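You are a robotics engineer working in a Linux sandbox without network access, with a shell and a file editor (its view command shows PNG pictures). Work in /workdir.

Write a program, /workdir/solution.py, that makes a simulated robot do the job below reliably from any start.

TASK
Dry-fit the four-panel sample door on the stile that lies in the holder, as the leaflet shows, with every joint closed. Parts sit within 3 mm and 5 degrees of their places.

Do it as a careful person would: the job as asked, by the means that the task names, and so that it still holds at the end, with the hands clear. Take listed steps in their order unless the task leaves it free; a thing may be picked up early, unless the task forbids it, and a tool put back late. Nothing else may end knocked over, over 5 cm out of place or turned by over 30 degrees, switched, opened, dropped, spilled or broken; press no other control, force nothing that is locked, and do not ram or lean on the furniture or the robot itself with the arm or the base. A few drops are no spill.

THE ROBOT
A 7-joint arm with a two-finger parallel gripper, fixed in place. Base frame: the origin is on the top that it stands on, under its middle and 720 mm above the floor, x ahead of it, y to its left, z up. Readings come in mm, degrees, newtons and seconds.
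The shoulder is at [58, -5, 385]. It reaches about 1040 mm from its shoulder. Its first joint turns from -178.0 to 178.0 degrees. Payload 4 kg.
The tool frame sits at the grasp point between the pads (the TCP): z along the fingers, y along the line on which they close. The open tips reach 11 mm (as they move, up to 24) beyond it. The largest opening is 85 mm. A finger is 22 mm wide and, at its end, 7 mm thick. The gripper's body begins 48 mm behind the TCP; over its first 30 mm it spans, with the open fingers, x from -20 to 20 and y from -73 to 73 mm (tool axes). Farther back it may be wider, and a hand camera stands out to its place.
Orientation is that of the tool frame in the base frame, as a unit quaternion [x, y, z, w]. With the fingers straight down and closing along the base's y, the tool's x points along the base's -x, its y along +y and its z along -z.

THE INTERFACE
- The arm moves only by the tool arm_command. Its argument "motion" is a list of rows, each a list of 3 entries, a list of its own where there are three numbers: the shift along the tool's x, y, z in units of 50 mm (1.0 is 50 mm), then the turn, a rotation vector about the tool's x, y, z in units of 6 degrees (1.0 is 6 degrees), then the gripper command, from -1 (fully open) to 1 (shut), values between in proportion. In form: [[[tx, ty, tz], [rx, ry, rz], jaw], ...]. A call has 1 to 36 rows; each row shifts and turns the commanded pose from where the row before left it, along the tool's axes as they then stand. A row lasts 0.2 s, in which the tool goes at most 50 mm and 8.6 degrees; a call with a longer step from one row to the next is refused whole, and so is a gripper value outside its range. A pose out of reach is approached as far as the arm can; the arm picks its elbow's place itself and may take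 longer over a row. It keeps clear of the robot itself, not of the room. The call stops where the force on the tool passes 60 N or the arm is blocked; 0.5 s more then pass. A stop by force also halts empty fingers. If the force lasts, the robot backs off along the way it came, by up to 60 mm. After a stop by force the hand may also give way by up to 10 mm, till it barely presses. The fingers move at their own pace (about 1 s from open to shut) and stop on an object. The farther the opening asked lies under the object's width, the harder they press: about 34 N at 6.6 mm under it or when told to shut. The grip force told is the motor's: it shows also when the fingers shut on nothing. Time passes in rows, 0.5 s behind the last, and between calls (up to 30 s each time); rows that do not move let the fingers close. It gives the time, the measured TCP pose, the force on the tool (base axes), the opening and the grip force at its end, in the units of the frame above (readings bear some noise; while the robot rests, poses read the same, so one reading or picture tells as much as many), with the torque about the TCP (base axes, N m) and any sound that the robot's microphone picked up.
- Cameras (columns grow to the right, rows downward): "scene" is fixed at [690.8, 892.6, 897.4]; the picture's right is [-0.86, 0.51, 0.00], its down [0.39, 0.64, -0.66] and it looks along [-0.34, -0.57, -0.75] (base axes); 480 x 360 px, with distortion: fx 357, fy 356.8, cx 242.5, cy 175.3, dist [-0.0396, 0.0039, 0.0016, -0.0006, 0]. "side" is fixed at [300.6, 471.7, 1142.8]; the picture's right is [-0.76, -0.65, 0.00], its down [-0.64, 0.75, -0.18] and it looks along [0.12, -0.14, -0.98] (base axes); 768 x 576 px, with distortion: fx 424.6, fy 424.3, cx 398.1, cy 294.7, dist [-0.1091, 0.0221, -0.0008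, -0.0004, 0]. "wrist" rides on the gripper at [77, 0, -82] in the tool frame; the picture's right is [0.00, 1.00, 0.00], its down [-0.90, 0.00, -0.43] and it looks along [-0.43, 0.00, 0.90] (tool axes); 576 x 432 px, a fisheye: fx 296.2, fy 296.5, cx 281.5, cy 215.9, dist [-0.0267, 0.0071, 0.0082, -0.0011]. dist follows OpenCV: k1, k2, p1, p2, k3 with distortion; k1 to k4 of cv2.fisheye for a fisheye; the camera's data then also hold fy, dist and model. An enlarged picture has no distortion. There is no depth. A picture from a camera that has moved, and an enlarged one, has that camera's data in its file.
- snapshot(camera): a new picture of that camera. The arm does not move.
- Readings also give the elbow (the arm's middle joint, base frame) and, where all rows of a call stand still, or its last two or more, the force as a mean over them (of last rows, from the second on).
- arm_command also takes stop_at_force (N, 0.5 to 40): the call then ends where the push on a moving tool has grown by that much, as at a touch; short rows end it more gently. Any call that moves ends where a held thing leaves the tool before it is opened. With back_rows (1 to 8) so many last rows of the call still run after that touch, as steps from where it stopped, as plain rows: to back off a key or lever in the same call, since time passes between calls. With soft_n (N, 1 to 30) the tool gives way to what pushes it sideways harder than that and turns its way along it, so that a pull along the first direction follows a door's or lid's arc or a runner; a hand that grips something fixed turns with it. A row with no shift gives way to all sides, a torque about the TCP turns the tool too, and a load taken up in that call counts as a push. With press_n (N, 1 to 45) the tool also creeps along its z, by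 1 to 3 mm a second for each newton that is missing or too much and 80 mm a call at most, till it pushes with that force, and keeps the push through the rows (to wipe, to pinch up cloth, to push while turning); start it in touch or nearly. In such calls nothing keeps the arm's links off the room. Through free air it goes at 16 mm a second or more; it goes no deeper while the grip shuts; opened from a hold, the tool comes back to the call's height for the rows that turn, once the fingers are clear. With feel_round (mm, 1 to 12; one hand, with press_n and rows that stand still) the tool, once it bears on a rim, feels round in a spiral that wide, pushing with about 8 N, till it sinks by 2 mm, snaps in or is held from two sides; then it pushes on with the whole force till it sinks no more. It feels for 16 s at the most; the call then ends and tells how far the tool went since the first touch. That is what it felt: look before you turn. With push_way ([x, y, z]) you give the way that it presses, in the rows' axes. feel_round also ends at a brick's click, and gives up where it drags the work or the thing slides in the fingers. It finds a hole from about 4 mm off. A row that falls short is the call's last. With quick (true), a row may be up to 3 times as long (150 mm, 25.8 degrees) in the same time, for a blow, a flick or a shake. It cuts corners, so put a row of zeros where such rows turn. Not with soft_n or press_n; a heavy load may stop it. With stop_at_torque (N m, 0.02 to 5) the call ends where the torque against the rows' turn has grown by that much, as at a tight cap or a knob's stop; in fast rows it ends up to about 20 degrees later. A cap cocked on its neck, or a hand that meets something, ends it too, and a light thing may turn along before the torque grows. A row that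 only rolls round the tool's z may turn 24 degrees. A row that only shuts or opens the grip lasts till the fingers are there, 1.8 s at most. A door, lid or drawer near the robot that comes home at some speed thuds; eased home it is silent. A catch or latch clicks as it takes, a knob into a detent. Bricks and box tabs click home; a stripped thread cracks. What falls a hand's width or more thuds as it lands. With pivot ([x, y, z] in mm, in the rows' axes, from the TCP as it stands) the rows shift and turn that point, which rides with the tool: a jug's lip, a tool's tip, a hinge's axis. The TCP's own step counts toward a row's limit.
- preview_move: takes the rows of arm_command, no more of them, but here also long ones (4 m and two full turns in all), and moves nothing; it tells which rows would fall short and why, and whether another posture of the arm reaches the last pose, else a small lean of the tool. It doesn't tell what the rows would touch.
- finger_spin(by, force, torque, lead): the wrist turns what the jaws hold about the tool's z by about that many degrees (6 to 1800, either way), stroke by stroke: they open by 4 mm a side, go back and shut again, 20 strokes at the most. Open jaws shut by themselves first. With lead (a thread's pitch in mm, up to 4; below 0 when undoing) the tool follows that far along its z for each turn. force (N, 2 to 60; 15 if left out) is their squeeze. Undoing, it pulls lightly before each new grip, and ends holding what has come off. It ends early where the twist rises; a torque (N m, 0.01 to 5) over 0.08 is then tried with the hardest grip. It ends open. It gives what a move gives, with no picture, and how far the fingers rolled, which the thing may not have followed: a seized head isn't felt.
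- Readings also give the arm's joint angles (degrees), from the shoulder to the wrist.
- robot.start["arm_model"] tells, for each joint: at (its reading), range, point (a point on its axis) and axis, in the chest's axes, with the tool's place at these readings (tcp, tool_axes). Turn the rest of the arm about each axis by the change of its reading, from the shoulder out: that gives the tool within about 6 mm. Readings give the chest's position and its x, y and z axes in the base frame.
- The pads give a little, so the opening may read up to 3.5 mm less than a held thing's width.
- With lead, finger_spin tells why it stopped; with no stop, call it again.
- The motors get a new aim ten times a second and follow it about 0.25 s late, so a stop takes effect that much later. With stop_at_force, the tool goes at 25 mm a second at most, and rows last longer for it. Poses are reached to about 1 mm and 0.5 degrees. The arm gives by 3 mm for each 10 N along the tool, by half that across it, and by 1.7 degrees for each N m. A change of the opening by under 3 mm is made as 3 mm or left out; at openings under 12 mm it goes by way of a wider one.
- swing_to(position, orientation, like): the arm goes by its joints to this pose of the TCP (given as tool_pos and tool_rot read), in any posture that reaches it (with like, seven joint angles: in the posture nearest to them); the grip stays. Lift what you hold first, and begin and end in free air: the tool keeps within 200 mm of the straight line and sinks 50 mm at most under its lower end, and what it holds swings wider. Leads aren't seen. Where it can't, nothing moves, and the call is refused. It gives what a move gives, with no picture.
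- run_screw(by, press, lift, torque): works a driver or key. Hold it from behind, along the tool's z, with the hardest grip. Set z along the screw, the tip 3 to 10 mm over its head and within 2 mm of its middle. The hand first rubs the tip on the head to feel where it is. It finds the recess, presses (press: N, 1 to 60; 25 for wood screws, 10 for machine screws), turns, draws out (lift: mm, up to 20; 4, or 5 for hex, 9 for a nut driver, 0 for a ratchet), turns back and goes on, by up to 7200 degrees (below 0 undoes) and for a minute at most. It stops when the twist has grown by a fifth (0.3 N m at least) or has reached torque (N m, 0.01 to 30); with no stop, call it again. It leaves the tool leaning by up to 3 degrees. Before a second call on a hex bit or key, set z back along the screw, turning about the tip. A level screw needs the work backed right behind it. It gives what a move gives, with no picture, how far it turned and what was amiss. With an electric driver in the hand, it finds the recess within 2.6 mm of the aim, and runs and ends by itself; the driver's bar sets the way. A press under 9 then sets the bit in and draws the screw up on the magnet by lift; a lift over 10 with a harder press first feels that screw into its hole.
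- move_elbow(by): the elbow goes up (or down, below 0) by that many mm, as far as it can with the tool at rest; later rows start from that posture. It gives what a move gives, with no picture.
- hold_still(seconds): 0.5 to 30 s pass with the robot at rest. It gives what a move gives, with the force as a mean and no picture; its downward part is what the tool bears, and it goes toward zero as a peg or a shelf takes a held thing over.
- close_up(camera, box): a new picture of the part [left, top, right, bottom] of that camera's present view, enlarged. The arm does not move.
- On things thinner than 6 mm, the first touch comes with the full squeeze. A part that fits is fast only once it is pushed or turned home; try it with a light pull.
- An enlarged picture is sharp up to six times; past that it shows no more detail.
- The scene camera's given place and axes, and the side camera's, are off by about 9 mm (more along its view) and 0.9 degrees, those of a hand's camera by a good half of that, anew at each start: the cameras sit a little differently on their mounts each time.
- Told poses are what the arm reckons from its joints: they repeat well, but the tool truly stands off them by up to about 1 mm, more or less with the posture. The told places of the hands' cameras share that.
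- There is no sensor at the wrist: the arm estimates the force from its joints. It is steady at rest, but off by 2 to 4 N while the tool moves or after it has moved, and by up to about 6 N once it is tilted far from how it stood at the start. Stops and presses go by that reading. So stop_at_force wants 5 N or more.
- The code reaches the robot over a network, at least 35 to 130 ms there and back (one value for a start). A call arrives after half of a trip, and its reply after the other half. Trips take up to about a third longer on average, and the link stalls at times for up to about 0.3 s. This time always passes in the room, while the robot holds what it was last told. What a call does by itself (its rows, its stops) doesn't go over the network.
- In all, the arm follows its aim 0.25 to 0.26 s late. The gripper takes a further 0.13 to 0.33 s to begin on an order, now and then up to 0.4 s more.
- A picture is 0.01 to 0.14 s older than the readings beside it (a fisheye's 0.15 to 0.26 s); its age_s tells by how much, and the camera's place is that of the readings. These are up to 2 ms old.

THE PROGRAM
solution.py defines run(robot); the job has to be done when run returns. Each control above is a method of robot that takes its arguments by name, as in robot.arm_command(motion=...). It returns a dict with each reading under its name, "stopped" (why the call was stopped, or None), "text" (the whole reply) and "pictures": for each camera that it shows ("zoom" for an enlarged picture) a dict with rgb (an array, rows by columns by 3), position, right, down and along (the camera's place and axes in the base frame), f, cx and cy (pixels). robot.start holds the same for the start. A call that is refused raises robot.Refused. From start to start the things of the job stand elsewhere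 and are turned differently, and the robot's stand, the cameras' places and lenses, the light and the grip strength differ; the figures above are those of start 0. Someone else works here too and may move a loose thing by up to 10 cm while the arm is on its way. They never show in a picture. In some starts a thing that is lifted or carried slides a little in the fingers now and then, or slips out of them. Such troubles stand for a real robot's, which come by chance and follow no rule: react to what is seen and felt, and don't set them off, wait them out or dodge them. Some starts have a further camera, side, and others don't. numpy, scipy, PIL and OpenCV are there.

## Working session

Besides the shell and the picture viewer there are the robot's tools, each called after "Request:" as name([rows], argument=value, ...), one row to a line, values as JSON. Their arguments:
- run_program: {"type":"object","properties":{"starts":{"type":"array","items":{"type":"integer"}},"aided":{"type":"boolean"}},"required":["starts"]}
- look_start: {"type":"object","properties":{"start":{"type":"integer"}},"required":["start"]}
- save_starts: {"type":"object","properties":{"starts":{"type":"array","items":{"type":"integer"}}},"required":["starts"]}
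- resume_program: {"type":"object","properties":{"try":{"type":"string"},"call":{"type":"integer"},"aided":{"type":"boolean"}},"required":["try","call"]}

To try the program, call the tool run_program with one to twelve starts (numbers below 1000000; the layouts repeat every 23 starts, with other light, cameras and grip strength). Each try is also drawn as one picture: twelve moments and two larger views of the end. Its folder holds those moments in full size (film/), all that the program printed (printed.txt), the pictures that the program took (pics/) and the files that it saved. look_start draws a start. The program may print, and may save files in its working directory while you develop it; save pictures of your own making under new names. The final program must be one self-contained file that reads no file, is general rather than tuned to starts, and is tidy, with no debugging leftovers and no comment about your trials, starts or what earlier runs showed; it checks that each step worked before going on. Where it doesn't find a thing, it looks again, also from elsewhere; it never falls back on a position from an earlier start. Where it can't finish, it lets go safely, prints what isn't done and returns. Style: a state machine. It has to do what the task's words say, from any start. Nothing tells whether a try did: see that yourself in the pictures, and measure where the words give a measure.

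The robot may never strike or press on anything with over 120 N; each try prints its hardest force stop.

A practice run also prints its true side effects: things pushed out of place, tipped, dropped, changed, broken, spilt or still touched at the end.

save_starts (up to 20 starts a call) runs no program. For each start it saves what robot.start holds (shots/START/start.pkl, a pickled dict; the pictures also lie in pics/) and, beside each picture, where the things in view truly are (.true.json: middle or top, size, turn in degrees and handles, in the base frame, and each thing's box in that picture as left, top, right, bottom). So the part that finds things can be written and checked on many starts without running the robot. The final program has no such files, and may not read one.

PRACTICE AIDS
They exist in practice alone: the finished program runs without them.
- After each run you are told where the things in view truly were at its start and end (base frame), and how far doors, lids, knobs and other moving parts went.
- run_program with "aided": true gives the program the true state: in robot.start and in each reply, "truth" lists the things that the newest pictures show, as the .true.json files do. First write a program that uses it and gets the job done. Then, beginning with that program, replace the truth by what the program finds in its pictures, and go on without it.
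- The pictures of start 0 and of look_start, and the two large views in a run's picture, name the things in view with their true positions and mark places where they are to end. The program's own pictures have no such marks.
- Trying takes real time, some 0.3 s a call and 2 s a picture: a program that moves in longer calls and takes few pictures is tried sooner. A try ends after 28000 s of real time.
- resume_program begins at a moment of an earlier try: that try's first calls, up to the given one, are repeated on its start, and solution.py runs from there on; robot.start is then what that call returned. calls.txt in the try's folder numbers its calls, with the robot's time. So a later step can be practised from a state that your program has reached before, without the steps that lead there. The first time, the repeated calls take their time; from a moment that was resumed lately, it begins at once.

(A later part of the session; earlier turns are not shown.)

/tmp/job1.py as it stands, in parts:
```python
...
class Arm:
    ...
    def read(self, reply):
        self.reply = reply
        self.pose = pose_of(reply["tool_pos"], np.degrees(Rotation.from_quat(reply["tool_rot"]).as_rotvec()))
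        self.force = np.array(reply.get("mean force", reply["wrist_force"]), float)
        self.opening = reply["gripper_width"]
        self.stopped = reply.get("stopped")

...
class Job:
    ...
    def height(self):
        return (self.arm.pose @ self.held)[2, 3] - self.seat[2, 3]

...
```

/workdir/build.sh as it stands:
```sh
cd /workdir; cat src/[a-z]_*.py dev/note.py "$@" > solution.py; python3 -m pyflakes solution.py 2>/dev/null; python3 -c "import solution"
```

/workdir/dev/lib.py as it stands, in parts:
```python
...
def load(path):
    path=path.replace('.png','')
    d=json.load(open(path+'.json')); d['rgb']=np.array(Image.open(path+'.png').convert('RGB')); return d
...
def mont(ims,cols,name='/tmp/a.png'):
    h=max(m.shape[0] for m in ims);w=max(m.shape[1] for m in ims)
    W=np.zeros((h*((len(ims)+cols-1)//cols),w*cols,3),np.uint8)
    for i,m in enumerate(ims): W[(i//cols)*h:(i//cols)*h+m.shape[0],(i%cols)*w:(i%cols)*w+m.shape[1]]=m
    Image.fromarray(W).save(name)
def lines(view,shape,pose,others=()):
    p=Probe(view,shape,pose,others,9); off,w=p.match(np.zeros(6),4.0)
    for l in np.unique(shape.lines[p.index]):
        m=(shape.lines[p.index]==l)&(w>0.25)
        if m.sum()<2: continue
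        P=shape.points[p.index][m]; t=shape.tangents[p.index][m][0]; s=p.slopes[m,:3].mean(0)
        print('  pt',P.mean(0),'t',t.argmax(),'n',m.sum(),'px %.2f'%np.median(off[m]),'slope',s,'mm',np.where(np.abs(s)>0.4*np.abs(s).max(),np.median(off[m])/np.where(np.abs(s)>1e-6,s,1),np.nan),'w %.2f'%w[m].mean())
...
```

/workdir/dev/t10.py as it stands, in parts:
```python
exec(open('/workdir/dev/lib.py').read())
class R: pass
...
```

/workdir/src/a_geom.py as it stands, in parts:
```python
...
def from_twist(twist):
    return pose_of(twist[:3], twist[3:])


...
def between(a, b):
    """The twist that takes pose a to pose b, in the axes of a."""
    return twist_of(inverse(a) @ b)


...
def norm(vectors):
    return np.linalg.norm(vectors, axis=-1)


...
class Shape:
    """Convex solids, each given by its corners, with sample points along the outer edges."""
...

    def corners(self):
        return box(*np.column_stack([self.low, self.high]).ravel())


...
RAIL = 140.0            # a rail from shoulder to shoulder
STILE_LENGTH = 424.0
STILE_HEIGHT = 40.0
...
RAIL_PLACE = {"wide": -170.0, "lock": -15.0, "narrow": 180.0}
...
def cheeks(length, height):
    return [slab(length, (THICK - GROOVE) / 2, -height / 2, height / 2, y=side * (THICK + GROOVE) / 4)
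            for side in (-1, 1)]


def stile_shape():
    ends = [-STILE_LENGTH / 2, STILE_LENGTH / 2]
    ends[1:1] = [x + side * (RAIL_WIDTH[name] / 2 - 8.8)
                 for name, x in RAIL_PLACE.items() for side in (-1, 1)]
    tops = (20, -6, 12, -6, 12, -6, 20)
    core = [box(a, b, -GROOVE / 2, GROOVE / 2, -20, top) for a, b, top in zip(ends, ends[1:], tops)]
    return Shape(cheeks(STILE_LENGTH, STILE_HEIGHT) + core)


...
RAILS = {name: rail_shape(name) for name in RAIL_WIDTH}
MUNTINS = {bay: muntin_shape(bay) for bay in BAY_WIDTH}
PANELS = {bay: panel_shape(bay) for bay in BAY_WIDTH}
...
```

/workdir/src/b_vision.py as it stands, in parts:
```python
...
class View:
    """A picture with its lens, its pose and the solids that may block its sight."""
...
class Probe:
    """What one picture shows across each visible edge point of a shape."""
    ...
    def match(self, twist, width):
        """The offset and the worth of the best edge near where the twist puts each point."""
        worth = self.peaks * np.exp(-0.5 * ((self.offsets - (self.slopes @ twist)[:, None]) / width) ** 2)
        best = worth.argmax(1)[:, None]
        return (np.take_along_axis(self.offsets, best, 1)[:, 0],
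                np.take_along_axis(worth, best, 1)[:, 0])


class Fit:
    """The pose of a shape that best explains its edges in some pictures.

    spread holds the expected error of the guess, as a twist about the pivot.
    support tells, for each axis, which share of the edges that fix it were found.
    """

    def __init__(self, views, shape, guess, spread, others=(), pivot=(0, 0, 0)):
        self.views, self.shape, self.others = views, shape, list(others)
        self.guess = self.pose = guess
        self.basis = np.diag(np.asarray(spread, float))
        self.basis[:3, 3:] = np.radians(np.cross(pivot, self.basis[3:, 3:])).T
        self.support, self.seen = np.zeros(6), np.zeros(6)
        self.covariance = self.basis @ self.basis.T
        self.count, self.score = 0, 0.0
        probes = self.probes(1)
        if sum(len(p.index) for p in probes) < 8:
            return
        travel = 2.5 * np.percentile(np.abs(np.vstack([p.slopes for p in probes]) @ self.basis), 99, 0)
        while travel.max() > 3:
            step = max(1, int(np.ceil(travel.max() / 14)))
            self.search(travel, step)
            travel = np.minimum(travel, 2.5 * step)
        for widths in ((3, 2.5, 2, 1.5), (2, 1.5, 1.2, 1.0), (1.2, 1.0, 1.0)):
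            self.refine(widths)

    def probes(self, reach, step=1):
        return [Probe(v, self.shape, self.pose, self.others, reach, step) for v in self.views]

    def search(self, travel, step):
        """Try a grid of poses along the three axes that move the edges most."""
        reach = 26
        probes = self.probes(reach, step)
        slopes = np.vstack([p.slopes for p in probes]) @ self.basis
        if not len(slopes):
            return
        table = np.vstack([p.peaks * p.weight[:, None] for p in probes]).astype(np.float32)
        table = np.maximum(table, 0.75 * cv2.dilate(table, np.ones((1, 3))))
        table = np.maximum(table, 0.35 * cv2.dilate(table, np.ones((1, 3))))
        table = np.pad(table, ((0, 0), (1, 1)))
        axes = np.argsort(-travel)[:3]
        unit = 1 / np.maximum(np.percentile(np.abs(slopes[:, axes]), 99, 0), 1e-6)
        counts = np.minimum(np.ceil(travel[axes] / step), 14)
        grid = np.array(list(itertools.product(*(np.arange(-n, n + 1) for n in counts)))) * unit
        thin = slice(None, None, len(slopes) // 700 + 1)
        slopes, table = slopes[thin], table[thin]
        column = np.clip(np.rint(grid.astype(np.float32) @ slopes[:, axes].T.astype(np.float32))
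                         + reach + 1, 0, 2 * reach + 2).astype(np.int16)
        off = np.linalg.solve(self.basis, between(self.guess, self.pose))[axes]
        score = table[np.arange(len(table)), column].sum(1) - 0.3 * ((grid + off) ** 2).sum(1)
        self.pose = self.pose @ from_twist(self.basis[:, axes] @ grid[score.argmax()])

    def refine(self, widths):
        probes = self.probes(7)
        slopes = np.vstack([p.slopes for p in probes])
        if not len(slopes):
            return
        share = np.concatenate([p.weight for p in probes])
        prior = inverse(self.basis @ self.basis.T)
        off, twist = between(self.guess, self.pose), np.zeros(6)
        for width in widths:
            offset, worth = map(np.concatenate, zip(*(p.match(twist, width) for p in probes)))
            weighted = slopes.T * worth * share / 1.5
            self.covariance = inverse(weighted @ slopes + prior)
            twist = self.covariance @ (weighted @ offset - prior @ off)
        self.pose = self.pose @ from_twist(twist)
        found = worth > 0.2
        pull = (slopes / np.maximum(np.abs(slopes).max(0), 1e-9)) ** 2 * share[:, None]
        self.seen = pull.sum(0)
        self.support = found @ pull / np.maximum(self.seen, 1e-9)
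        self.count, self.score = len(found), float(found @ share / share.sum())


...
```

View /workdir/start0/pics/000_scene.png

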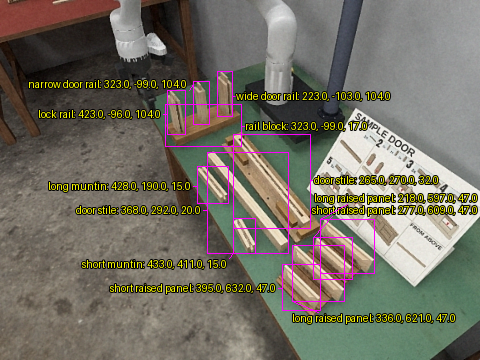

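View /workdir/runs/015_start1/film.png

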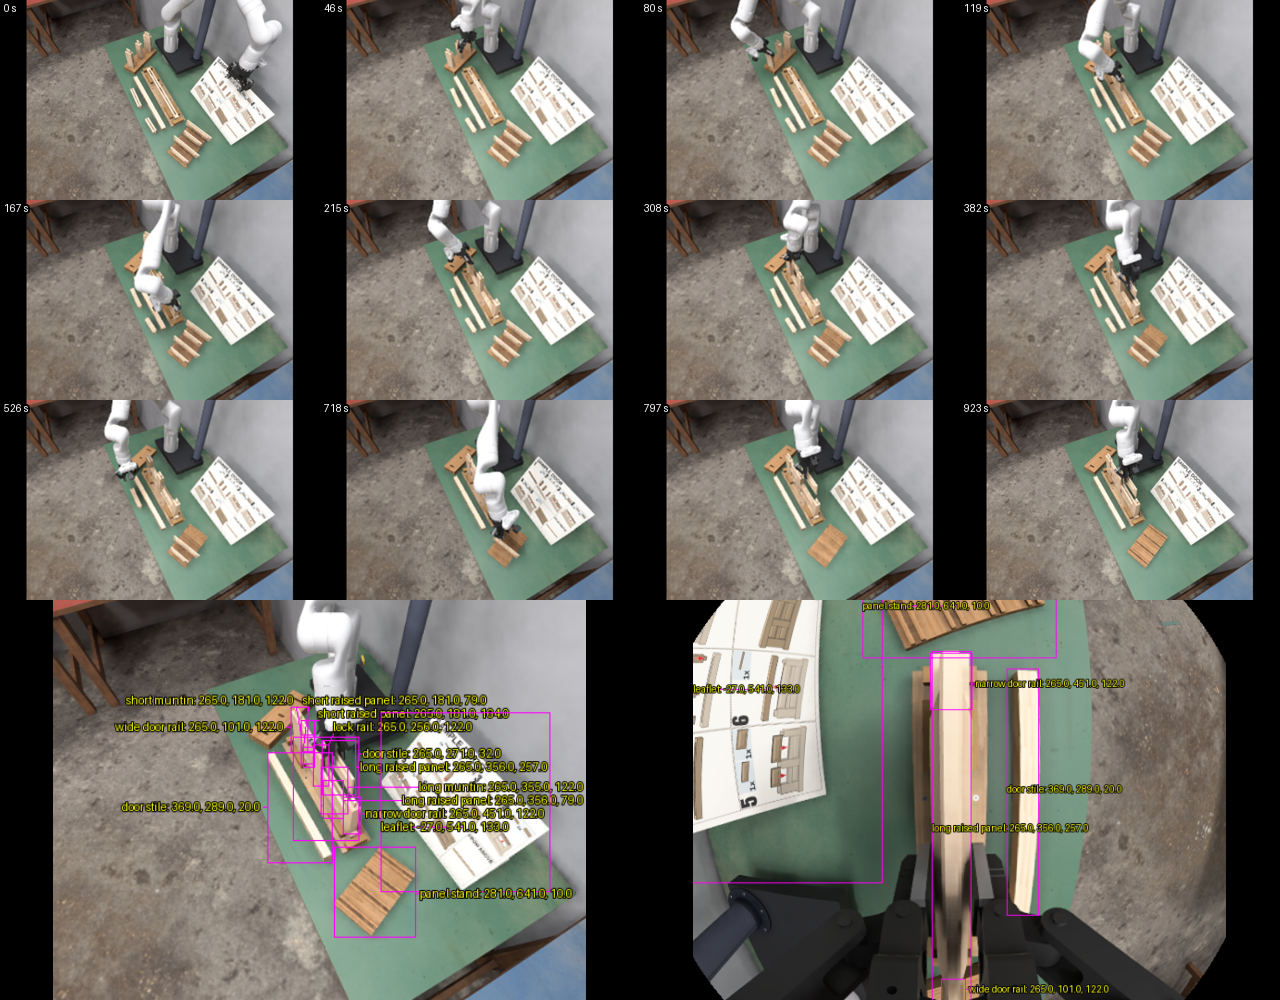

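```bash
cd /workdir; grep -v nudge runs/015_start1/printed.txt | cut -c1-220 | sed -n 1,200p
```

```text
== FIND_DOOR  0.0
== CALIBRATE  12.8
   fit [ 1.6  -4.9   3.24 -0.01 -0.12  0.43] sup [1.   0.99 1.   0.99 1.   0.99] seen [ 17. 122. 103.  87.  64.  79.] score 0.99 #1
   fit [-4.37 -2.46  2.95  0.03  0.13  0.41] sup [1. 1. 1. 1. 1. 1.] seen [ 14. 124.  35. 120.  13.  77.] score 1.0 #2
   fit [-6.83 -8.7   1.48 -1.61  0.35  0.34] sup [0.79 0.98 0.99 0.98 0.98 0.98] seen [ 16. 132. 103.  98.  65.  76.] score 0.96 #3
   fit [-5.57 -2.06  2.15  0.63  0.55  0.32] sup [1.   0.95 0.99 0.95 0.99 0.94] seen [ 14. 176.  28. 153.  25. 112.] score 0.94 #4
   fit [ 0.41 -3.05  5.53  0.45 -0.49  0.02] sup [1.   0.97 0.98 0.99 0.98 0.96] seen [ 22. 128. 135.  59.  92.  92.] score 0.97 #5
   fit [-0.52 -5.17  2.82  1.04 -0.19  0.32] sup [0.51 0.98 0.93 0.98 0.87 0.96] seen [ 12. 146.  47. 123.  38.  83.] score 0.94 #6
mount [ 1.56 -1.56  2.32  0.32  0.28  0.43] door [265.02 269.89  31.95   0.05   0.03  89.97] 9.855425578664159
== SURVEY  45.6
place [(0.82, array([0.87, 0.65])), (0.42, array([0.4 , 0.45])), (0.71, array([0.8 , 0.43]))]
slots [[0.71, 0.48, 0.86], [0.92, 0.65, 0.71], [0.73, 0.89, 0.62]]
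place [(0.77, array([0.87, 0.75])), (0.77, array([0.88, 0.74])), (0.61, array([0.8 , 0.56]))]
slots [[0.91, 0.58, 0.89, 0.61], [0.45, 0.88, 0.44, 0.93], [0.91, 0.58, 0.89, 0.61], [0.45, 0.88, 0.44, 0.93]]
place [(1.0, array([0.97, 1.  ]))]
place [(0.94, array([0.93, 0.95])), (0.62, array([0.53, 0.61])), (0.4, array([0.39, 0.4 ]))]
place [(0.94, array([0.89, 0.94])), (0.65, array([0.89, 0.59])), (0.4, array([0.38, 0.39]))]
[('wide rail (step 2)', [180.5, -118.7, 101.4, 0.2, 0.0, 118.2]), ('lock rail (step 2)', [357.8, -24.0, 102.6, -0.0, -0.1, 118.0]), ('narrow rail (step 2)', [269.3, -71.2, 101.1, 0.4, -0.2, 118.5]), ('short panel (step 3
== CHOOSE  59.0
== APPROACH lock rail (step 2) 59.0
plan rank 0 drop 0 room 22
   fit [-1.12  0.09  2.05 -0.22 -0.06  0.2 ] sup [0.94 0.84 0.65 0.73 0.9  0.95] seen [119.  78.  54.  63.  48.  41.] score 0.9 #7
== GRASP lock rail (step 2) 73.3
   fit [ 0.01  1.04  0.13 -0.05 -0.03 -0.04] sup [0.96 0.9  0.78 0.84 0.94 0.96] seen [114.  80.  53.  59.  45.  44.] score 0.93 #8
opening 49.9 force [-0.15  0.03  0.25] off [ 0.69  0.1  -0.17 -0.03  0.02 -0.17]
   fit [-1.2   0.35  0.37  0.04 -0.54  0.09] sup [0.98 0.98 0.79 0.97 0.97 0.97] seen [69. 50. 28. 46. 24. 29.] score 0.95 #9
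   in hand [-1.16  1.06  0.54  0.05 -0.49 -0.06]
== CARRY lock rail (step 2) 82.4
   fit [-0.   -0.05  0.06  0.   -0.02 -0.14] sup [0.99 0.9  0.93 0.84 0.97 0.95] seen [70. 63. 29. 45. 24. 30.] score 0.95 #10
   in hand [-1.16  1.01  0.6   0.06 -0.51 -0.21]
   fit [ 0.08  0.6   0.25  0.04  0.   -0.12] sup [0.5 1.  1.  1.  1.  1. ] seen [  1. 105. 121.  70.  33.  34.] score 1.0 #11
== INSERT lock rail (step 2) 89.5
   square 0 [ 0.33 -0.9  31.91 -0.16 -0.16  0.02]
seated at [ 0.22 -0.05  0.91 -0.16 -0.16  0.02] [ 0.1 -0.9  1.4]
== RELEASE lock rail (step 2) 120.8
== INSPECT lock rail (step 2) 124.9
   fit [ 0.98 -0.08  0.3   0.01 -0.11 -0.09] sup [0.98 0.73 0.76 0.7  0.96 0.93] seen [149.  58.  62.  57.  54.  71.] score 0.91 #12
== CHOOSE lock rail (step 2) 127.8
== APPROACH narrow rail (step 2) 127.8
plan rank 0 drop 0 room 26
   fit [-1.78  0.6   3.16 -0.31  0.28 -0.34] sup [0.98 0.8  0.54 0.67 0.97 0.98] seen [117.  57.  39.  45.  47.  59.] score 0.91 #13
== GRASP narrow rail (step 2) 132.3
   fit [ 0.14  0.38  0.37 -0.14  0.    0.07] sup [0.97 0.89 0.8  0.84 0.94 0.96] seen [114.  58.  38.  42.  45.  66.] score 0.95 #14
opening 40.0 force [-0.44 -0.84  1.99] off [-0.33 -0.08  0.26  0.14 -0.05 -0.19]
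   fit [-1.13  1.17  0.25  0.04 -0.44 -0.02] sup [0.99 0.98 0.76 0.97 0.98 0.98] seen [70. 36. 21. 35. 23. 62.] score 0.96 #15
   in hand [-1.42  0.72  0.33 -0.01 -0.23 -0.12]
== CARRY narrow rail (step 2) 141.3
   fit [-0.06 -0.05  0.07  0.07  0.    0.01] sup [0.98 0.73 0.96 0.7  0.97 0.91] seen [70. 45. 21. 32. 24. 63.] score 0.92 #16
   in hand [-1.48  0.67  0.4   0.06 -0.22 -0.11]
   fit [ 0.26  0.91  0.17  0.03  0.   -0.16] sup [0.78 0.99 1.   1.   1.   0.99] seen [26. 66. 73. 44. 45. 41.] score 0.94 #17
== INSERT narrow rail (step 2) 149.6
   square 0 [-0.36  0.35 31.15 -0.    0.09 -0.2 ]
seated at [-0.26 -0.1   1.16 -0.    0.21 -0.18] [-0.8 -3.6  8.6]
== RELEASE narrow rail (step 2) 167.5
== INSPECT narrow rail (step 2) 172.0
   fit [ 1.16  0.26  0.11  0.06 -0.09 -0.12] sup [0.97 0.84 0.8  0.78 0.96 0.97] seen [149.  40.  41.  34.  52. 119.] score 0.94 #18
== CHOOSE narrow rail (step 2) 175.1
== APPROACH wide rail (step 2) 175.1
plan rank 0 drop 0 room 7
   fit [-2.32 -0.43  3.6  -0.39  0.04 -0.11] sup [0.99 0.87 0.71 0.78 0.97 0.94] seen [116.  92.  63.  74.  46.  31.] score 0.93 #19
== GRASP wide rail (step 2) 181.7
   fit [ 0.87  1.49 -0.74  0.1  -0.03 -0.07] sup [0.98 0.92 0.81 0.86 0.95 0.94] seen [114.  94.  63.  70.  45.  32.] score 0.95 #20
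opening 60.0 force [-0.64 -0.75  1.11] off [-0.11 -0.33 -0.72 -0.03  0.18 -0.08]
   fit [-1.09 -0.    0.63 -0.18 -0.06 -0.03] sup [1.   0.99 0.92 1.   0.99 0.98] seen [71. 65. 27. 57. 24. 17.] score 0.99 #21
   in hand [-1.42  0.41 -0.06 -0.   -0.05 -0.12]
== CARRY wide rail (step 2) 190.7
   fit [ 0.04 -0.04 -0.   -0.02 -0.03 -0.06] sup [0.99 0.97 0.95 0.97 0.98 0.94] seen [70. 81. 27. 57. 25. 19.] score 0.97 #22
   in hand [-1.38  0.38 -0.06 -0.03 -0.08 -0.18]
   fit [ 0.35 -0.37  0.09  0.02 -0.   -0.17] sup [0.98 1.   1.   1.   1.   1.  ] seen [26. 86. 95. 59. 51. 48.] score 1.0 #23
== INSERT wide rail (step 2) 197.0
   square 0 [-0.43 -0.68 32.35  0.02 -0.01 -0.2 ]
seated at [-0.57  0.28  0.95 -0.09 -0.04 -0.09] [ 1.3 -1.8  1.8]
== RELEASE wide rail (step 2) 216.3
== INSPECT wide rail (step 2) 220.2
   fit [ 1.04 -0.13  0.31  0.18 -0.1  -0.12] sup [0.98 0.8  0.75 0.73 0.97 0.96] seen [149.  63.  65.  58.  54.  54.] score 0.93 #24
== CHOOSE wide rail (step 2) 222.8
== APPROACH short panel (step 3) 222.8
plan rank 0 drop 21 room 15
   fit [-1.18  0.91 -0.64  0.64 -0.05  0.07] sup [1.   0.89 1.   0.84 1.   0.87] seen [  7. 232.   5. 162.   4.  71.] score 0.9 #25
== GRASP short panel (step 3) 229.6
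   fit [-0.47 -1.21 -0.86  0.08 -0.02 -0.01] sup [0.93 0.92 0.99 0.91 0.94 0.92] seen [  5. 230.   3. 156.   2.  78.] score 0.92 #26
opening 16.0 force [2.08 0.71 2.73] off [ 0.4  -0.13 -0.37 -0.02  0.31 -0.11]
   fit [ 1.19 -1.54  0.64  1.03  0.94  0.13] sup [0.57 0.87 0.77 0.89 0.52 0.85] seen [  3. 133.   7.  95.   2.  46.] score 0.86 #27
   in hand [ 0.76 -1.62  0.31  1.08  1.25  0.03]
== CARRY short panel (step 3) 239.5
   fit [-1.99  0.19 -0.75  0.27 -0.74  0.1 ] sup [0.91 0.84 0.89 0.87 0.95 0.8 ] seen [  4. 129.   6.  91.   2.  48.] score 0.84 #28
   in hand [-1.25 -1.42 -0.4   1.36  0.51  0.11]
   fit [ 0.65  0.6  -0.34 -0.07  0.32  0.1 ] sup [0.92 0.8  0.78 0.76 0.9  0.88] seen [58. 76. 62. 61. 30. 30.] score 0.87 #29
   fit [ 0.81  0.53 -0.64  0.08  0.35  0.16] sup [0.93 0.83 0.82 0.79 0.95 0.93] seen [63. 67. 54. 51. 32. 32.] score 0.88 #30
   rail tops [[2.02, 0.32, -170.0], [2.13, 0.32, -15.0]]
== INSERT short panel (step 3) 256.2
   square 0 [  0.05   0.22 179.39   0.19  -0.03   0.07]
BLOCKED at [ -0.14   0.02 172.59   0.19  -0.03   0.07]
== CARRY short panel (step 3) 266.6
   fit [ 0.05  0.01  0.12 -0.11 -0.05  0.01] sup [0.89 0.87 0.89 0.91 0.94 0.82] seen [  4. 128.   6.  91.   2.  48.] score 0.86 #31
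   in hand [-1.2  -1.4  -0.28  1.25  0.46  0.13]
   fit [ 0.74  0.71 -0.58 -0.03  0.35  0.1 ] sup [0.93 0.84 0.83 0.81 0.9  0.91] seen [59. 77. 62. 61. 30. 30.] score 0.9 #32
   fit [ 0.93  0.73 -0.45  0.05  0.35  0.15] sup [0.91 0.84 0.83 0.81 0.9  0.93] seen [63. 67. 54. 51. 32. 32.] score 0.88 #33
   rail tops [[2.14, 0.37, -170.0], [2.24, 0.56, -15.0]]
== INSERT short panel (step 3) 272.4
   square 0 [ -0.94   0.1  179.54   0.17  -0.     0.02]
   fit [-0.13 -0.04 -0.25 -0.2   0.07  0.  ] sup [0.94 0.95 0.96 0.94 0.96 0.92] seen [  3. 120.   5.  89.   2.  46.] score 0.95 #34
   in hand [-1.33 -1.44 -0.52  1.05  0.53  0.13]
seated at [-0.28 -0.47 20.4  -0.05  0.08  0.1 ] [-0.56 -1.35  1.87]
== RELEASE short panel (step 3) 330.6
== INSPECT short panel (step 3) 334.5
   fit [ 1.32 -0.67  0.53 -0.35  0.12  0.  ] sup [0.71 0.87 0.85 0.8  0.88 0.88] seen [ 19. 130. 136.  95.  49.  49.] score 0.85 #35
== CHOOSE short panel (step 3) 342.6
== APPROACH long panel (step 3) 342.6
plan rank 2 drop 0 room 22
   fit [-2.22  0.45 -1.27  0.78 -0.08  0.13] sup [1.   0.9  0.99 0.85 0.98 0.89] seen [  6. 348.   5. 238.   4. 109.] score 0.9 #36
== GRASP long panel (step 3) 349.4
   fit [-0.3  -0.44 -0.04 -0.01 -0.01 -0.03] sup [1.   0.89 0.97 0.85 0.99 0.88] seen [  4. 245.  20. 164.   3.  65.] score 0.91 #37
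opening 16.0 force [ 0.4  -3.07  1.88] off [ 0.73  0.24 -0.17 -0.22 -0.03  0.07]
   fit [-0.83 -1.84 -0.19  0.95  0.41  0.04] sup [1.   0.93 0.95 0.91 0.96 0.92] seen [  4. 137.   9. 105.   4.  54.] score 0.94 #38
   in hand [-1.37 -1.64 -0.73  1.11  0.39  0.22]
== CARRY long panel (step 3) 359.5
   fit [ 0.03 -0.01 -0.02  0.    0.14  0.05] sup [0.57 0.88 0.73 0.87 0.63 0.88] seen [  4. 138.   9. 105.   4.  54.] score 0.88 #39
   in hand [-1.34 -1.65 -0.75  1.11  0.52  0.27]
   fit [-0.09 -0.18 -0.81  0.43 -0.19  0.31] sup [0.92 0.92 0.9  0.88 0.9  0.97] seen [71. 94. 60. 63. 28. 50.] score 0.93 #40
   fit [-0.15 -0.29 -0.78  0.48 -0.23 -0.06] sup [0.95 0.93 0.93 0.9  0.94 0.98] seen [76. 71. 49. 45. 30. 38.] score 0.95 #41
   rail tops [[0.47, -0.87, -15.0], [0.56, -0.8, 180.0]]
== INSERT long panel (step 3) 369.5
   square 1 [  0.71   0.07 179.99   0.    -0.13  -0.18]
   fit [-0.08 -0.04  0.05 -0.27 -0.18  0.01] sup [1.   0.88 0.91 0.9  0.95 0.9 ] seen [  4. 140.   9. 107.   4.  54.] score 0.88 #42
   in hand [-1.42 -1.69 -0.7   0.84  0.34  0.28]
seated at [-0.4  -0.44  0.59 -0.36 -0.41 -0.1 ] [ 2.2 -1.8  2.5]
== RELEASE long panel (step 3) 426.3
== INSPECT long panel (step 3) 430.0
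   fit [ 1.35 -0.65  1.01 -0.19  0.04 -0.01] sup [0.66 0.88 0.87 0.81 0.89 0.9 ] seen [ 19. 198. 204. 142.  71.  75.] score 0.86 #43
== CHOOSE long panel (step 3) 436.3
== APPROACH short muntin (step 4) 436.3
plan rank 0 drop 0 room 17
   fit [-2.14 -0.18 -1.16  0.14  0.01 -1.  ] sup [0.97 0.99 0.96 1.   0.97 0.96] seen [ 24. 133.  24. 118.  14.  46.] score 0.98 #44
== GRASP short muntin (step 4) 442.2
   fit [-0.18 -0.37 -0.77  0.07  0.13  0.04] sup [0.98 0.98 0.98 0.99 0.98 0.96] seen [ 25. 135.  20. 111.  19.  52.] score 0.98 #45
opening 25.9 force [-0.12 -0.49  2.86] off [-0.34  0.57 -0.6  -0.03 -0.31 -0.14]
   fit [-1.54 -2.11 -0.72 -0.06  0.68  0.18] sup [0.61 0.73 0.92 0.75 0.97 0.77] seen [ 23. 110.  20.  82.  21.  50.] score 0.73 #46
   in hand [-1.09 -1.52 -1.32 -0.03  0.37  0.04]
== CARRY short muntin (step 4) 451.9
   fit [ 0.53 -0.02  0.77  0.35 -0.56 -0.18] sup [0.87 0.9  0.93 0.93 0.95 0.92] seen [ 22. 109.  20.  81.  21.  50.] score 0.9 #47
   in hand [-0.56 -1.54 -0.55  0.32 -0.19 -0.13]
   fit [-0.33 -0.51 -0.02  0.11 -0.   -0.15] sup [0.77 0.78 0.77 0.73 0.71 0.77] seen [64. 93. 48. 65. 23. 52.] score 0.78 #48
   fit [-0.47 -0.41  0.03  0.23 -0.05  0.3 ] sup [0.66 0.76 0.75 0.72 0.54 0.72] seen [63. 87. 41. 57. 24. 42.] score 0.75 #49
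   rail tops [[0.57, -1.03, -170.0], [0.29, -0.83, -15.0]]
== INSERT short muntin (step 4) 461.7
   square 0 [ -0.27  -0.28 117.64  -0.22  -0.02  -0.02]
   fit [-0.14  0.07 -0.13  0.31  0.08 -0.01] sup [0.97 0.92 0.93 0.93 0.96 0.97] seen [ 13. 103.  19.  80.  20.  44.] score 0.92 #50
   in hand [-0.7  -1.47 -0.68  0.63 -0.11 -0.15]
seated at [ 0.04 -0.54 -0.09  0.1   0.22 -0.03] [ 0.2 -1.   4. ]
== RELEASE short muntin (step 4) 510.3
== INSPECT short muntin (step 4) 514.2
   fit [ 1.46  0.35  0.13  0.48 -0.01 -0.  ] sup [0.96 1.   1.   1.   1.   0.99] seen [ 50. 175. 185.  49.  64.  62.] score 0.99 #51
== CHOOSE short muntin (step 4) 519.9
== APPROACH long muntin (step 4) 519.9
plan rank 0 drop 0 room 41
   fit [-2.07 -0.13  2.86  0.02  0.2  -0.39] sup [0.93 0.98 0.94 1.   0.92 0.95] seen [ 22. 177.  33. 161.  16.  62.] score 0.98 #52
== GRASP long muntin (step 4) 525.8
   fit [-0.86  0.53 -0.39  0.03  0.01  0.04] sup [0.81 1.   0.98 1.   0.96 0.99] seen [ 20. 160.  18. 139.  17.  58.] score 0.97 #53
opening 25.9 force [ 1.45 -1.64  3.76] off [-0.08  0.34 -0.66  0.03  0.06  0.12]
   fit [-0.48 -1.92 -0.1   0.26 -0.32 -0.32] sup [0.79 0.96 0.95 0.97 0.93 0.98] seen [ 21. 120.  20.  97.  19.  51.] score 0.93 #54
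   in hand [-0.42 -1.59 -0.76  0.23 -0.26 -0.2 ]
== CARRY long muntin (step 4) 535.2
   fit [0.02 0.04 0.1  0.12 0.05 0.01] sup [0.98 0.96 0.91 0.97 0.92 0.96] seen [ 16. 119.  14.  96.  11.  50.] score 0.96 #55
   in hand [-0.41 -1.56 -0.66  0.35 -0.21 -0.19]
   fit [-0.14 -0.37 -0.2   0.3   0.08 -0.03] sup [0.81 0.82 0.79 0.8  0.83 0.75] seen [62. 83. 42. 55. 24. 40.] score 0.81 #56
   fit [-0.68 -1.91 -0.45 -0.21  0.14 -0.46] sup [0.91 0.84 0.76 0.79 0.88 0.82] seen [57. 68. 35. 43. 25. 26.] score 0.88 #57
   rail tops [[0.79, -0.89, -15.0], [0.55, -1.45, 180.0]]
== INSERT long muntin (step 4) 544.7
   square 0 [  0.03   0.14 117.38  -0.02  -0.19  -0.08]
BLOCKED at [ -0.07   0.34 110.38  -0.02  -0.19  -0.  ]
== CARRY long muntin (step 4) 553.2
   fit [1.04 0.03 0.23 0.11 0.34 0.01] sup [0.68 0.95 0.95 0.96 0.94 0.95] seen [ 15. 121.  19.  98.  18.  52.] score 0.93 #58
   in hand [ 0.63 -1.53 -0.42  0.46  0.14 -0.18]
   fit [-0.02 -0.38 -0.18  0.23  0.05 -0.17] sup [0.79 0.73 0.71 0.69 0.81 0.68] seen [61. 82. 42. 55. 23. 40.] score 0.75 #59
   fit [-1.1  -1.9  -0.53 -0.25  0.18 -0.46] sup [0.92 0.84 0.76 0.79 0.9  0.87] seen [60. 66. 35. 42. 26. 26.] score 0.89 #60
   rail tops [[0.87, -0.8, -15.0], [0.17, -1.38, 180.0]]
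== INSERT long muntin (step 4) 559.9
   square 0 [  0.18   0.28 117.73  -0.16  -0.09   0.01]
   fit [-1.04  0.04 -0.32  0.19 -0.22  0.03] sup [0.89 0.98 0.92 0.98 0.91 0.98] seen [ 16. 119.  14.  96.  11.  51.] score 0.96 #61
   in hand [-0.41 -1.48 -0.73  0.65 -0.08 -0.15]
seated at [-1.58 -0.19 -0.18 -0.05 -0.07 -0.03] [ 0.3 -1.6  2.5]
== RELEASE long muntin (step 4) 612.6
== INSPECT long muntin (step 4) 616.5
   fit [ 0.43  0.74 -0.09  0.59  0.05 -0.09] sup [0.98 1.   1.   1.   1.   1.  ] seen [ 50. 265. 278.  74.  96.  92.] score 1.0 #62
== CHOOSE long muntin (step 4) 622.2
== APPROACH short panel (step 5) 622.2
plan rank 6 drop 0 room 13
   fit [-2.55  0.26 -0.79  0.06 -0.02 -0.22] sup [0.96 0.92 0.95 0.89 0.97 0.91] seen [  7. 243.   6. 169.   5.  74.] score 0.93 #63
== GRASP short panel (step 5) 628.3
   fit [ 0.09 -0.47 -0.9   0.01 -0.04  0.01] sup [0.97 0.89 0.94 0.85 0.99 0.87] seen [  6. 229.   5. 162.   3.  70.] score 0.9 #64
opening 16.0 force [ 1.27 -2.61  1.75] off [ 0.15  0.68 -0.1  -0.12 -0.16  0.04]
   fit [-0.58 -2.17 -0.3   0.9  -0.05  0.13] sup [0.99 0.91 0.95 0.89 0.95 0.88] seen [  3. 180.   7. 136.   4.  55.] score 0.92 #65
   in hand [-0.59 -1.43 -0.43  0.98 -0.22  0.23]
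== CARRY short panel (step 5) 637.8
   fit [ 0.1  -0.02 -0.23 -0.21 -0.43  0.01] sup [0.97 0.88 0.94 0.86 0.94 0.83] seen [  4. 175.   6. 132.   4.  54.] score 0.89 #66
   in hand [-0.49 -1.45 -0.65  0.78 -0.65  0.24]
   fit [ 0.84  1.03 -0.66 -0.1   0.48  0.36] sup [0.88 0.87 0.87 0.84 0.85 0.92] seen [68. 84. 69. 64. 28. 36.] score 0.88 #67
   fit [ 0.06  1.21 -0.57  0.05  0.54 -0.04] sup [0.89 0.89 0.88 0.85 0.87 0.93] seen [71. 76. 58. 55. 31. 40.] score 0.9 #68
   rail tops [[2.43, 0.8, -170.0], [1.64, 1.04, -15.0]]
```

```bash
cd /workdir; cp -r src /workdir/dev/src_v1; python3 - <<'EOF'
import re
p='src/b_vision.py'; s=open(p).read()
a=s.index('class Fit:'); b=s.index('    def refine(self')
new='''class Fit:
    """The pose of a shape that best explains its edges in some pictures.

    spread holds the expected error of the guess, as a twist about the pivot.
    score is the share of the visible edges that were found, and support the
    same for the edges that fix each axis.
    """

    REACH = 30

    def __init__(self, views, shape, guess, spread, others=(), pivot=(0, 0, 0)):
        self.views, self.shape, self.others = views, shape, list(others)
        self.guess = self.pose = guess
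        self.basis = np.diag(np.asarray(spread, float))
        self.basis[:3, 3:] = np.radians(np.cross(pivot, self.basis[3:, 3:])).T
        self.support, self.seen = np.zeros(6), np.zeros(6)
        self.covariance = self.basis @ self.basis.T
        self.count, self.score = 0, 0.0
        slopes = np.vstack([probe.slopes for probe in self.probes(1)]) @ self.basis
        if len(slopes) < 8:
            return
        travel = 2.5 * np.percentile(norm(slopes), 90)
        while travel > 3:
            step = int(np.ceil(travel / self.REACH))
            self.search(travel / step, step)
            travel = 5 * step * (step > 1)
        for widths in ((2.5, 2, 1.5, 1.2), (1.5, 1.2, 1.0), (1.0, 1.0)):
            self.refine(widths)

    def probes(self, reach, step=1):
        return [Probe(v, self.shape, self.pose, self.others, reach, step) for v in self.views]

    def search(self, travel, step):
        """Scatter poses that move the edges by up to travel steps, then finer ones round the best."""
        probes = self.probes(self.REACH + 8, step)
        slopes = np.vstack([probe.slopes for probe in probes]) @ self.basis
        if len(slopes) < 8:
            return
        table = np.vstack([probe.peaks * probe.weight[:, None] for probe in probes])
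        axes = np.linalg.eigh(slopes.T @ slopes)[1]
        unit = 1 / np.maximum(np.percentile(np.abs(slopes @ axes), 98, 0), 1e-6)
        telling = np.minimum(norm(slopes @ axes * unit), 1.5)
        table *= (telling / telling.mean())[:, None]
        thin = slice(None, None, len(slopes) // 500 + 1)
        slopes, table = slopes[thin].astype(np.float32), np.pad(table[thin], ((0, 0), (1, 1)))
        columns = np.arange(table.shape[1])
        off = np.linalg.solve(self.basis, between(self.guess, self.pose))
        random = np.random.default_rng(0)
        cloud, size = np.zeros((1, 6)), travel / 2
        for width, keep in ((travel / 6 + 1, 150), (travel / 12 + 1, 60), (1.5, 30), (1.1, 10), (0.9, 1)):
            soft = (table[:, None] * np.exp(-0.5 * ((columns[:, None] - columns) / width) ** 2)).max(2)
            jumps = random.standard_t(3, (2400, 6)) * np.minimum(size * unit, 1.0)
            cloud = np.vstack([cloud, np.resize(cloud, jumps.shape) + jumps @ axes.T])
            column = np.clip(cloud.astype(np.float32) @ slopes.T + len(columns) / 2, 0, len(columns) - 1)
            score = soft[np.arange(len(soft)), column.astype(np.int16)].sum(1)
            score -= 0.4 * ((cloud + off) ** 2).sum(1)
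            cloud, size = cloud[np.argsort(-score)[:keep]], 0.5 * width
        self.pose = self.pose @ from_twist(self.basis @ cloud[0])

'''
s=s[:a]+new+s[b:]
open(p,'w').write(s)

p='src/a_geom.py'; s=open(p).read()
s=s.replace('''    def corners(self):
''','''    def above(self, z):
        """Keep only the edges above this height."""
        keep = self.points[:, 2] > z
        self.points, self.tangents = self.points[keep], self.tangents[keep]
        self.faces, self.lines = self.faces[keep], self.lines[keep]
        return self

    def corners(self):
''')
s=s.replace("    return Shape(cheeks(STILE_LENGTH, STILE_HEIGHT) + core)","    return Shape(cheeks(STILE_LENGTH, STILE_HEIGHT) + core).above(6)")
s=s.replace('''MUNTINS = {''','''RAIL_TOPS = Shape([solid + (x, 0, (STILE_HEIGHT + RAIL) / 2) for name, x in RAIL_PLACE.items()
                   for solid in RAILS[name].solids]).above(130)
MUNTINS = {''',1)
open(p,'w').write(s)
EOF
cat > dev/note.py <<'EOF'


import pickle
_n=[0]
np.set_printoptions(precision=2,suppress=True,linewidth=200)
def _shape(s):
    for k,v in globals().items():
        if v is s: return k
        if isinstance(v,dict) and k.isupper():
            for kk,vv in v.items():
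                if vv is s: return '%s[%r]'%(k,kk)
    return s.solids
def _view(v):
    d={k:x for k,x in v.__dict__.items() if k not in('rgb','blurred','unblocked','blockers')}
    d['jpg']=cv2.imencode('.jpg',v.rgb.astype(np.uint8),[1,96])[1]
    d['blockers']=[(_shape(s),p,m) for s,p,m in v.blockers]
    return d
def note(*a,fit=None):
    if fit is not None:
        _n[0]+=1; a=a+('#%d'%_n[0],)
        with open('fit%03d.pkl'%_n[0],'wb') as f:
            pickle.dump(dict(views=[_view(v) for v in fit.views],shape=_shape(fit.shape),guess=fit.guess,pose=fit.pose,basis=fit.basis,
                         others=[(_shape(s),p) for s,p in fit.others]),f)
    print(*a)
EOF
cat >> dev/lib.py <<'EOF'
def _sh(s): return eval(s) if isinstance(s,str) else Shape(s,spacing=6.0)
def loadfit(run,n):
    d=pickle.load(open(glob.glob('/workdir/runs/%s*/fit%03d.pkl'%(run,n))[0],'rb'))
    vs=[]
    for x in d['views']:
        v=View.__new__(View); v.__dict__.update(x); v.rgb=cv2.imdecode(x['jpg'],1).astype(np.float32); v.blurred={}; v.unblocked=None
        v.blockers=[(_sh(s),p,m) for s,p,m in x['blockers']]; vs.append(v)
    d['views']=vs; d['shape']=_sh(d['shape']); d['others']=[(_sh(s),p) for s,p in d['others']]
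    B=d['basis']; d['spread']=np.diag(B).copy()
    K=np.degrees(B[:3,3:])/np.maximum(d['spread'][3:],1e-9); d['pivot']=np.array([K[2,1],K[0,2],K[1,0]])
    return d
def refit(d,**k):
    a=dict(views=d['views'],shape=d['shape'],guess=d['guess'],spread=d['spread'],others=d['others'],pivot=d['pivot']); a.update(k); return Fit(**a)
def drawfit(d,pose=None):
    ims=[]
    for view in d['views']:
        im=view.rgb.astype(np.uint8).copy()
        p=Probe(view,d['shape'],d['pose'] if pose is None else pose,d['others'],4)
        if len(p.index):
            off,w=p.match(np.zeros(6),1.0)
            for uv,ww in zip(p.pixels,w): cv2.circle(im,tuple(np.rint(uv).astype(int)),1,(0,0,255) if ww>0.2 else (255,0,0),-1)
        ims.append(im)
    return ims
EOF
cat > dev/show.py <<'EOF'
exec(open('/workdir/dev/lib.py').read())
ims=[]
for n in sys.argv[3:]:
    for im in drawfit(loadfit(sys.argv[1],int(n))):
        cv2.putText(im,n,(5,20),0,0.7,(255,255,0),2); ims.append(im)
mont(ims,int(sys.argv[2]))
EOF
grep -n "left the tool" -r runs/014_start0/calls.txt runs/014_start0/printed.txt | head; sed -n 1,12p runs/015_start1/calls.txt | cut -c1-200; cat runs/015_start1/pics/$(ls runs/015_start1/pics | grep json | sed -n 10p)
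```

```text
runs/014_start0/printed.txt:29:trouble the arm stopped short: stopped in row 16: the held thing left the tool; the commanded pose is now the measured one
1 10.2 s arm_command
2 10.3 s snapshot
3 12.8 s arm_command
4 12.9 s snapshot
5 19.3 s arm_command
6 19.4 s close_up
7 24.8 s arm_command
8 24.9 s close_up
9 30.3 s arm_command
10 30.4 s close_up
11 33.9 s arm_command
12 33.9 s close_up
{"position": [450.3, 201.5, 303.0], "right": [0.4596, -0.8882, 0.0021], "down": [-0.6756, -0.3481, 0.6499], "along": [-0.5765, -0.3001, -0.76], "f": 1683.1, "cx": 293.8, "cy": 328.4, "age_s": 0.221}
```

```bash
cd /workdir; grep -n "def search\|def above\|RAIL_TOPS\|REACH" src/*.py; ls dev; sh build.sh && echo built
```

```text
src/a_geom.py:132:    def above(self, z):
src/a_geom.py:244:RAIL_TOPS = Shape([solid + (x, 0, (STILE_HEIGHT + RAIL) / 2) for name, x in RAIL_PLACE.items()
src/b_vision.py:146:    REACH = 30
src/b_vision.py:161:            step = int(np.ceil(travel / self.REACH))
src/b_vision.py:170:    def search(self, travel, step):
src/b_vision.py:172:        probes = self.probes(self.REACH + 8, step)
kin.py
lib.py
mont.py
note.py
show.py
src_v1
t1.py
t10.py
t2.py
t3.py
t4.py
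t5.py
t6.py
t7.py
t8.py
t9.py
built
```

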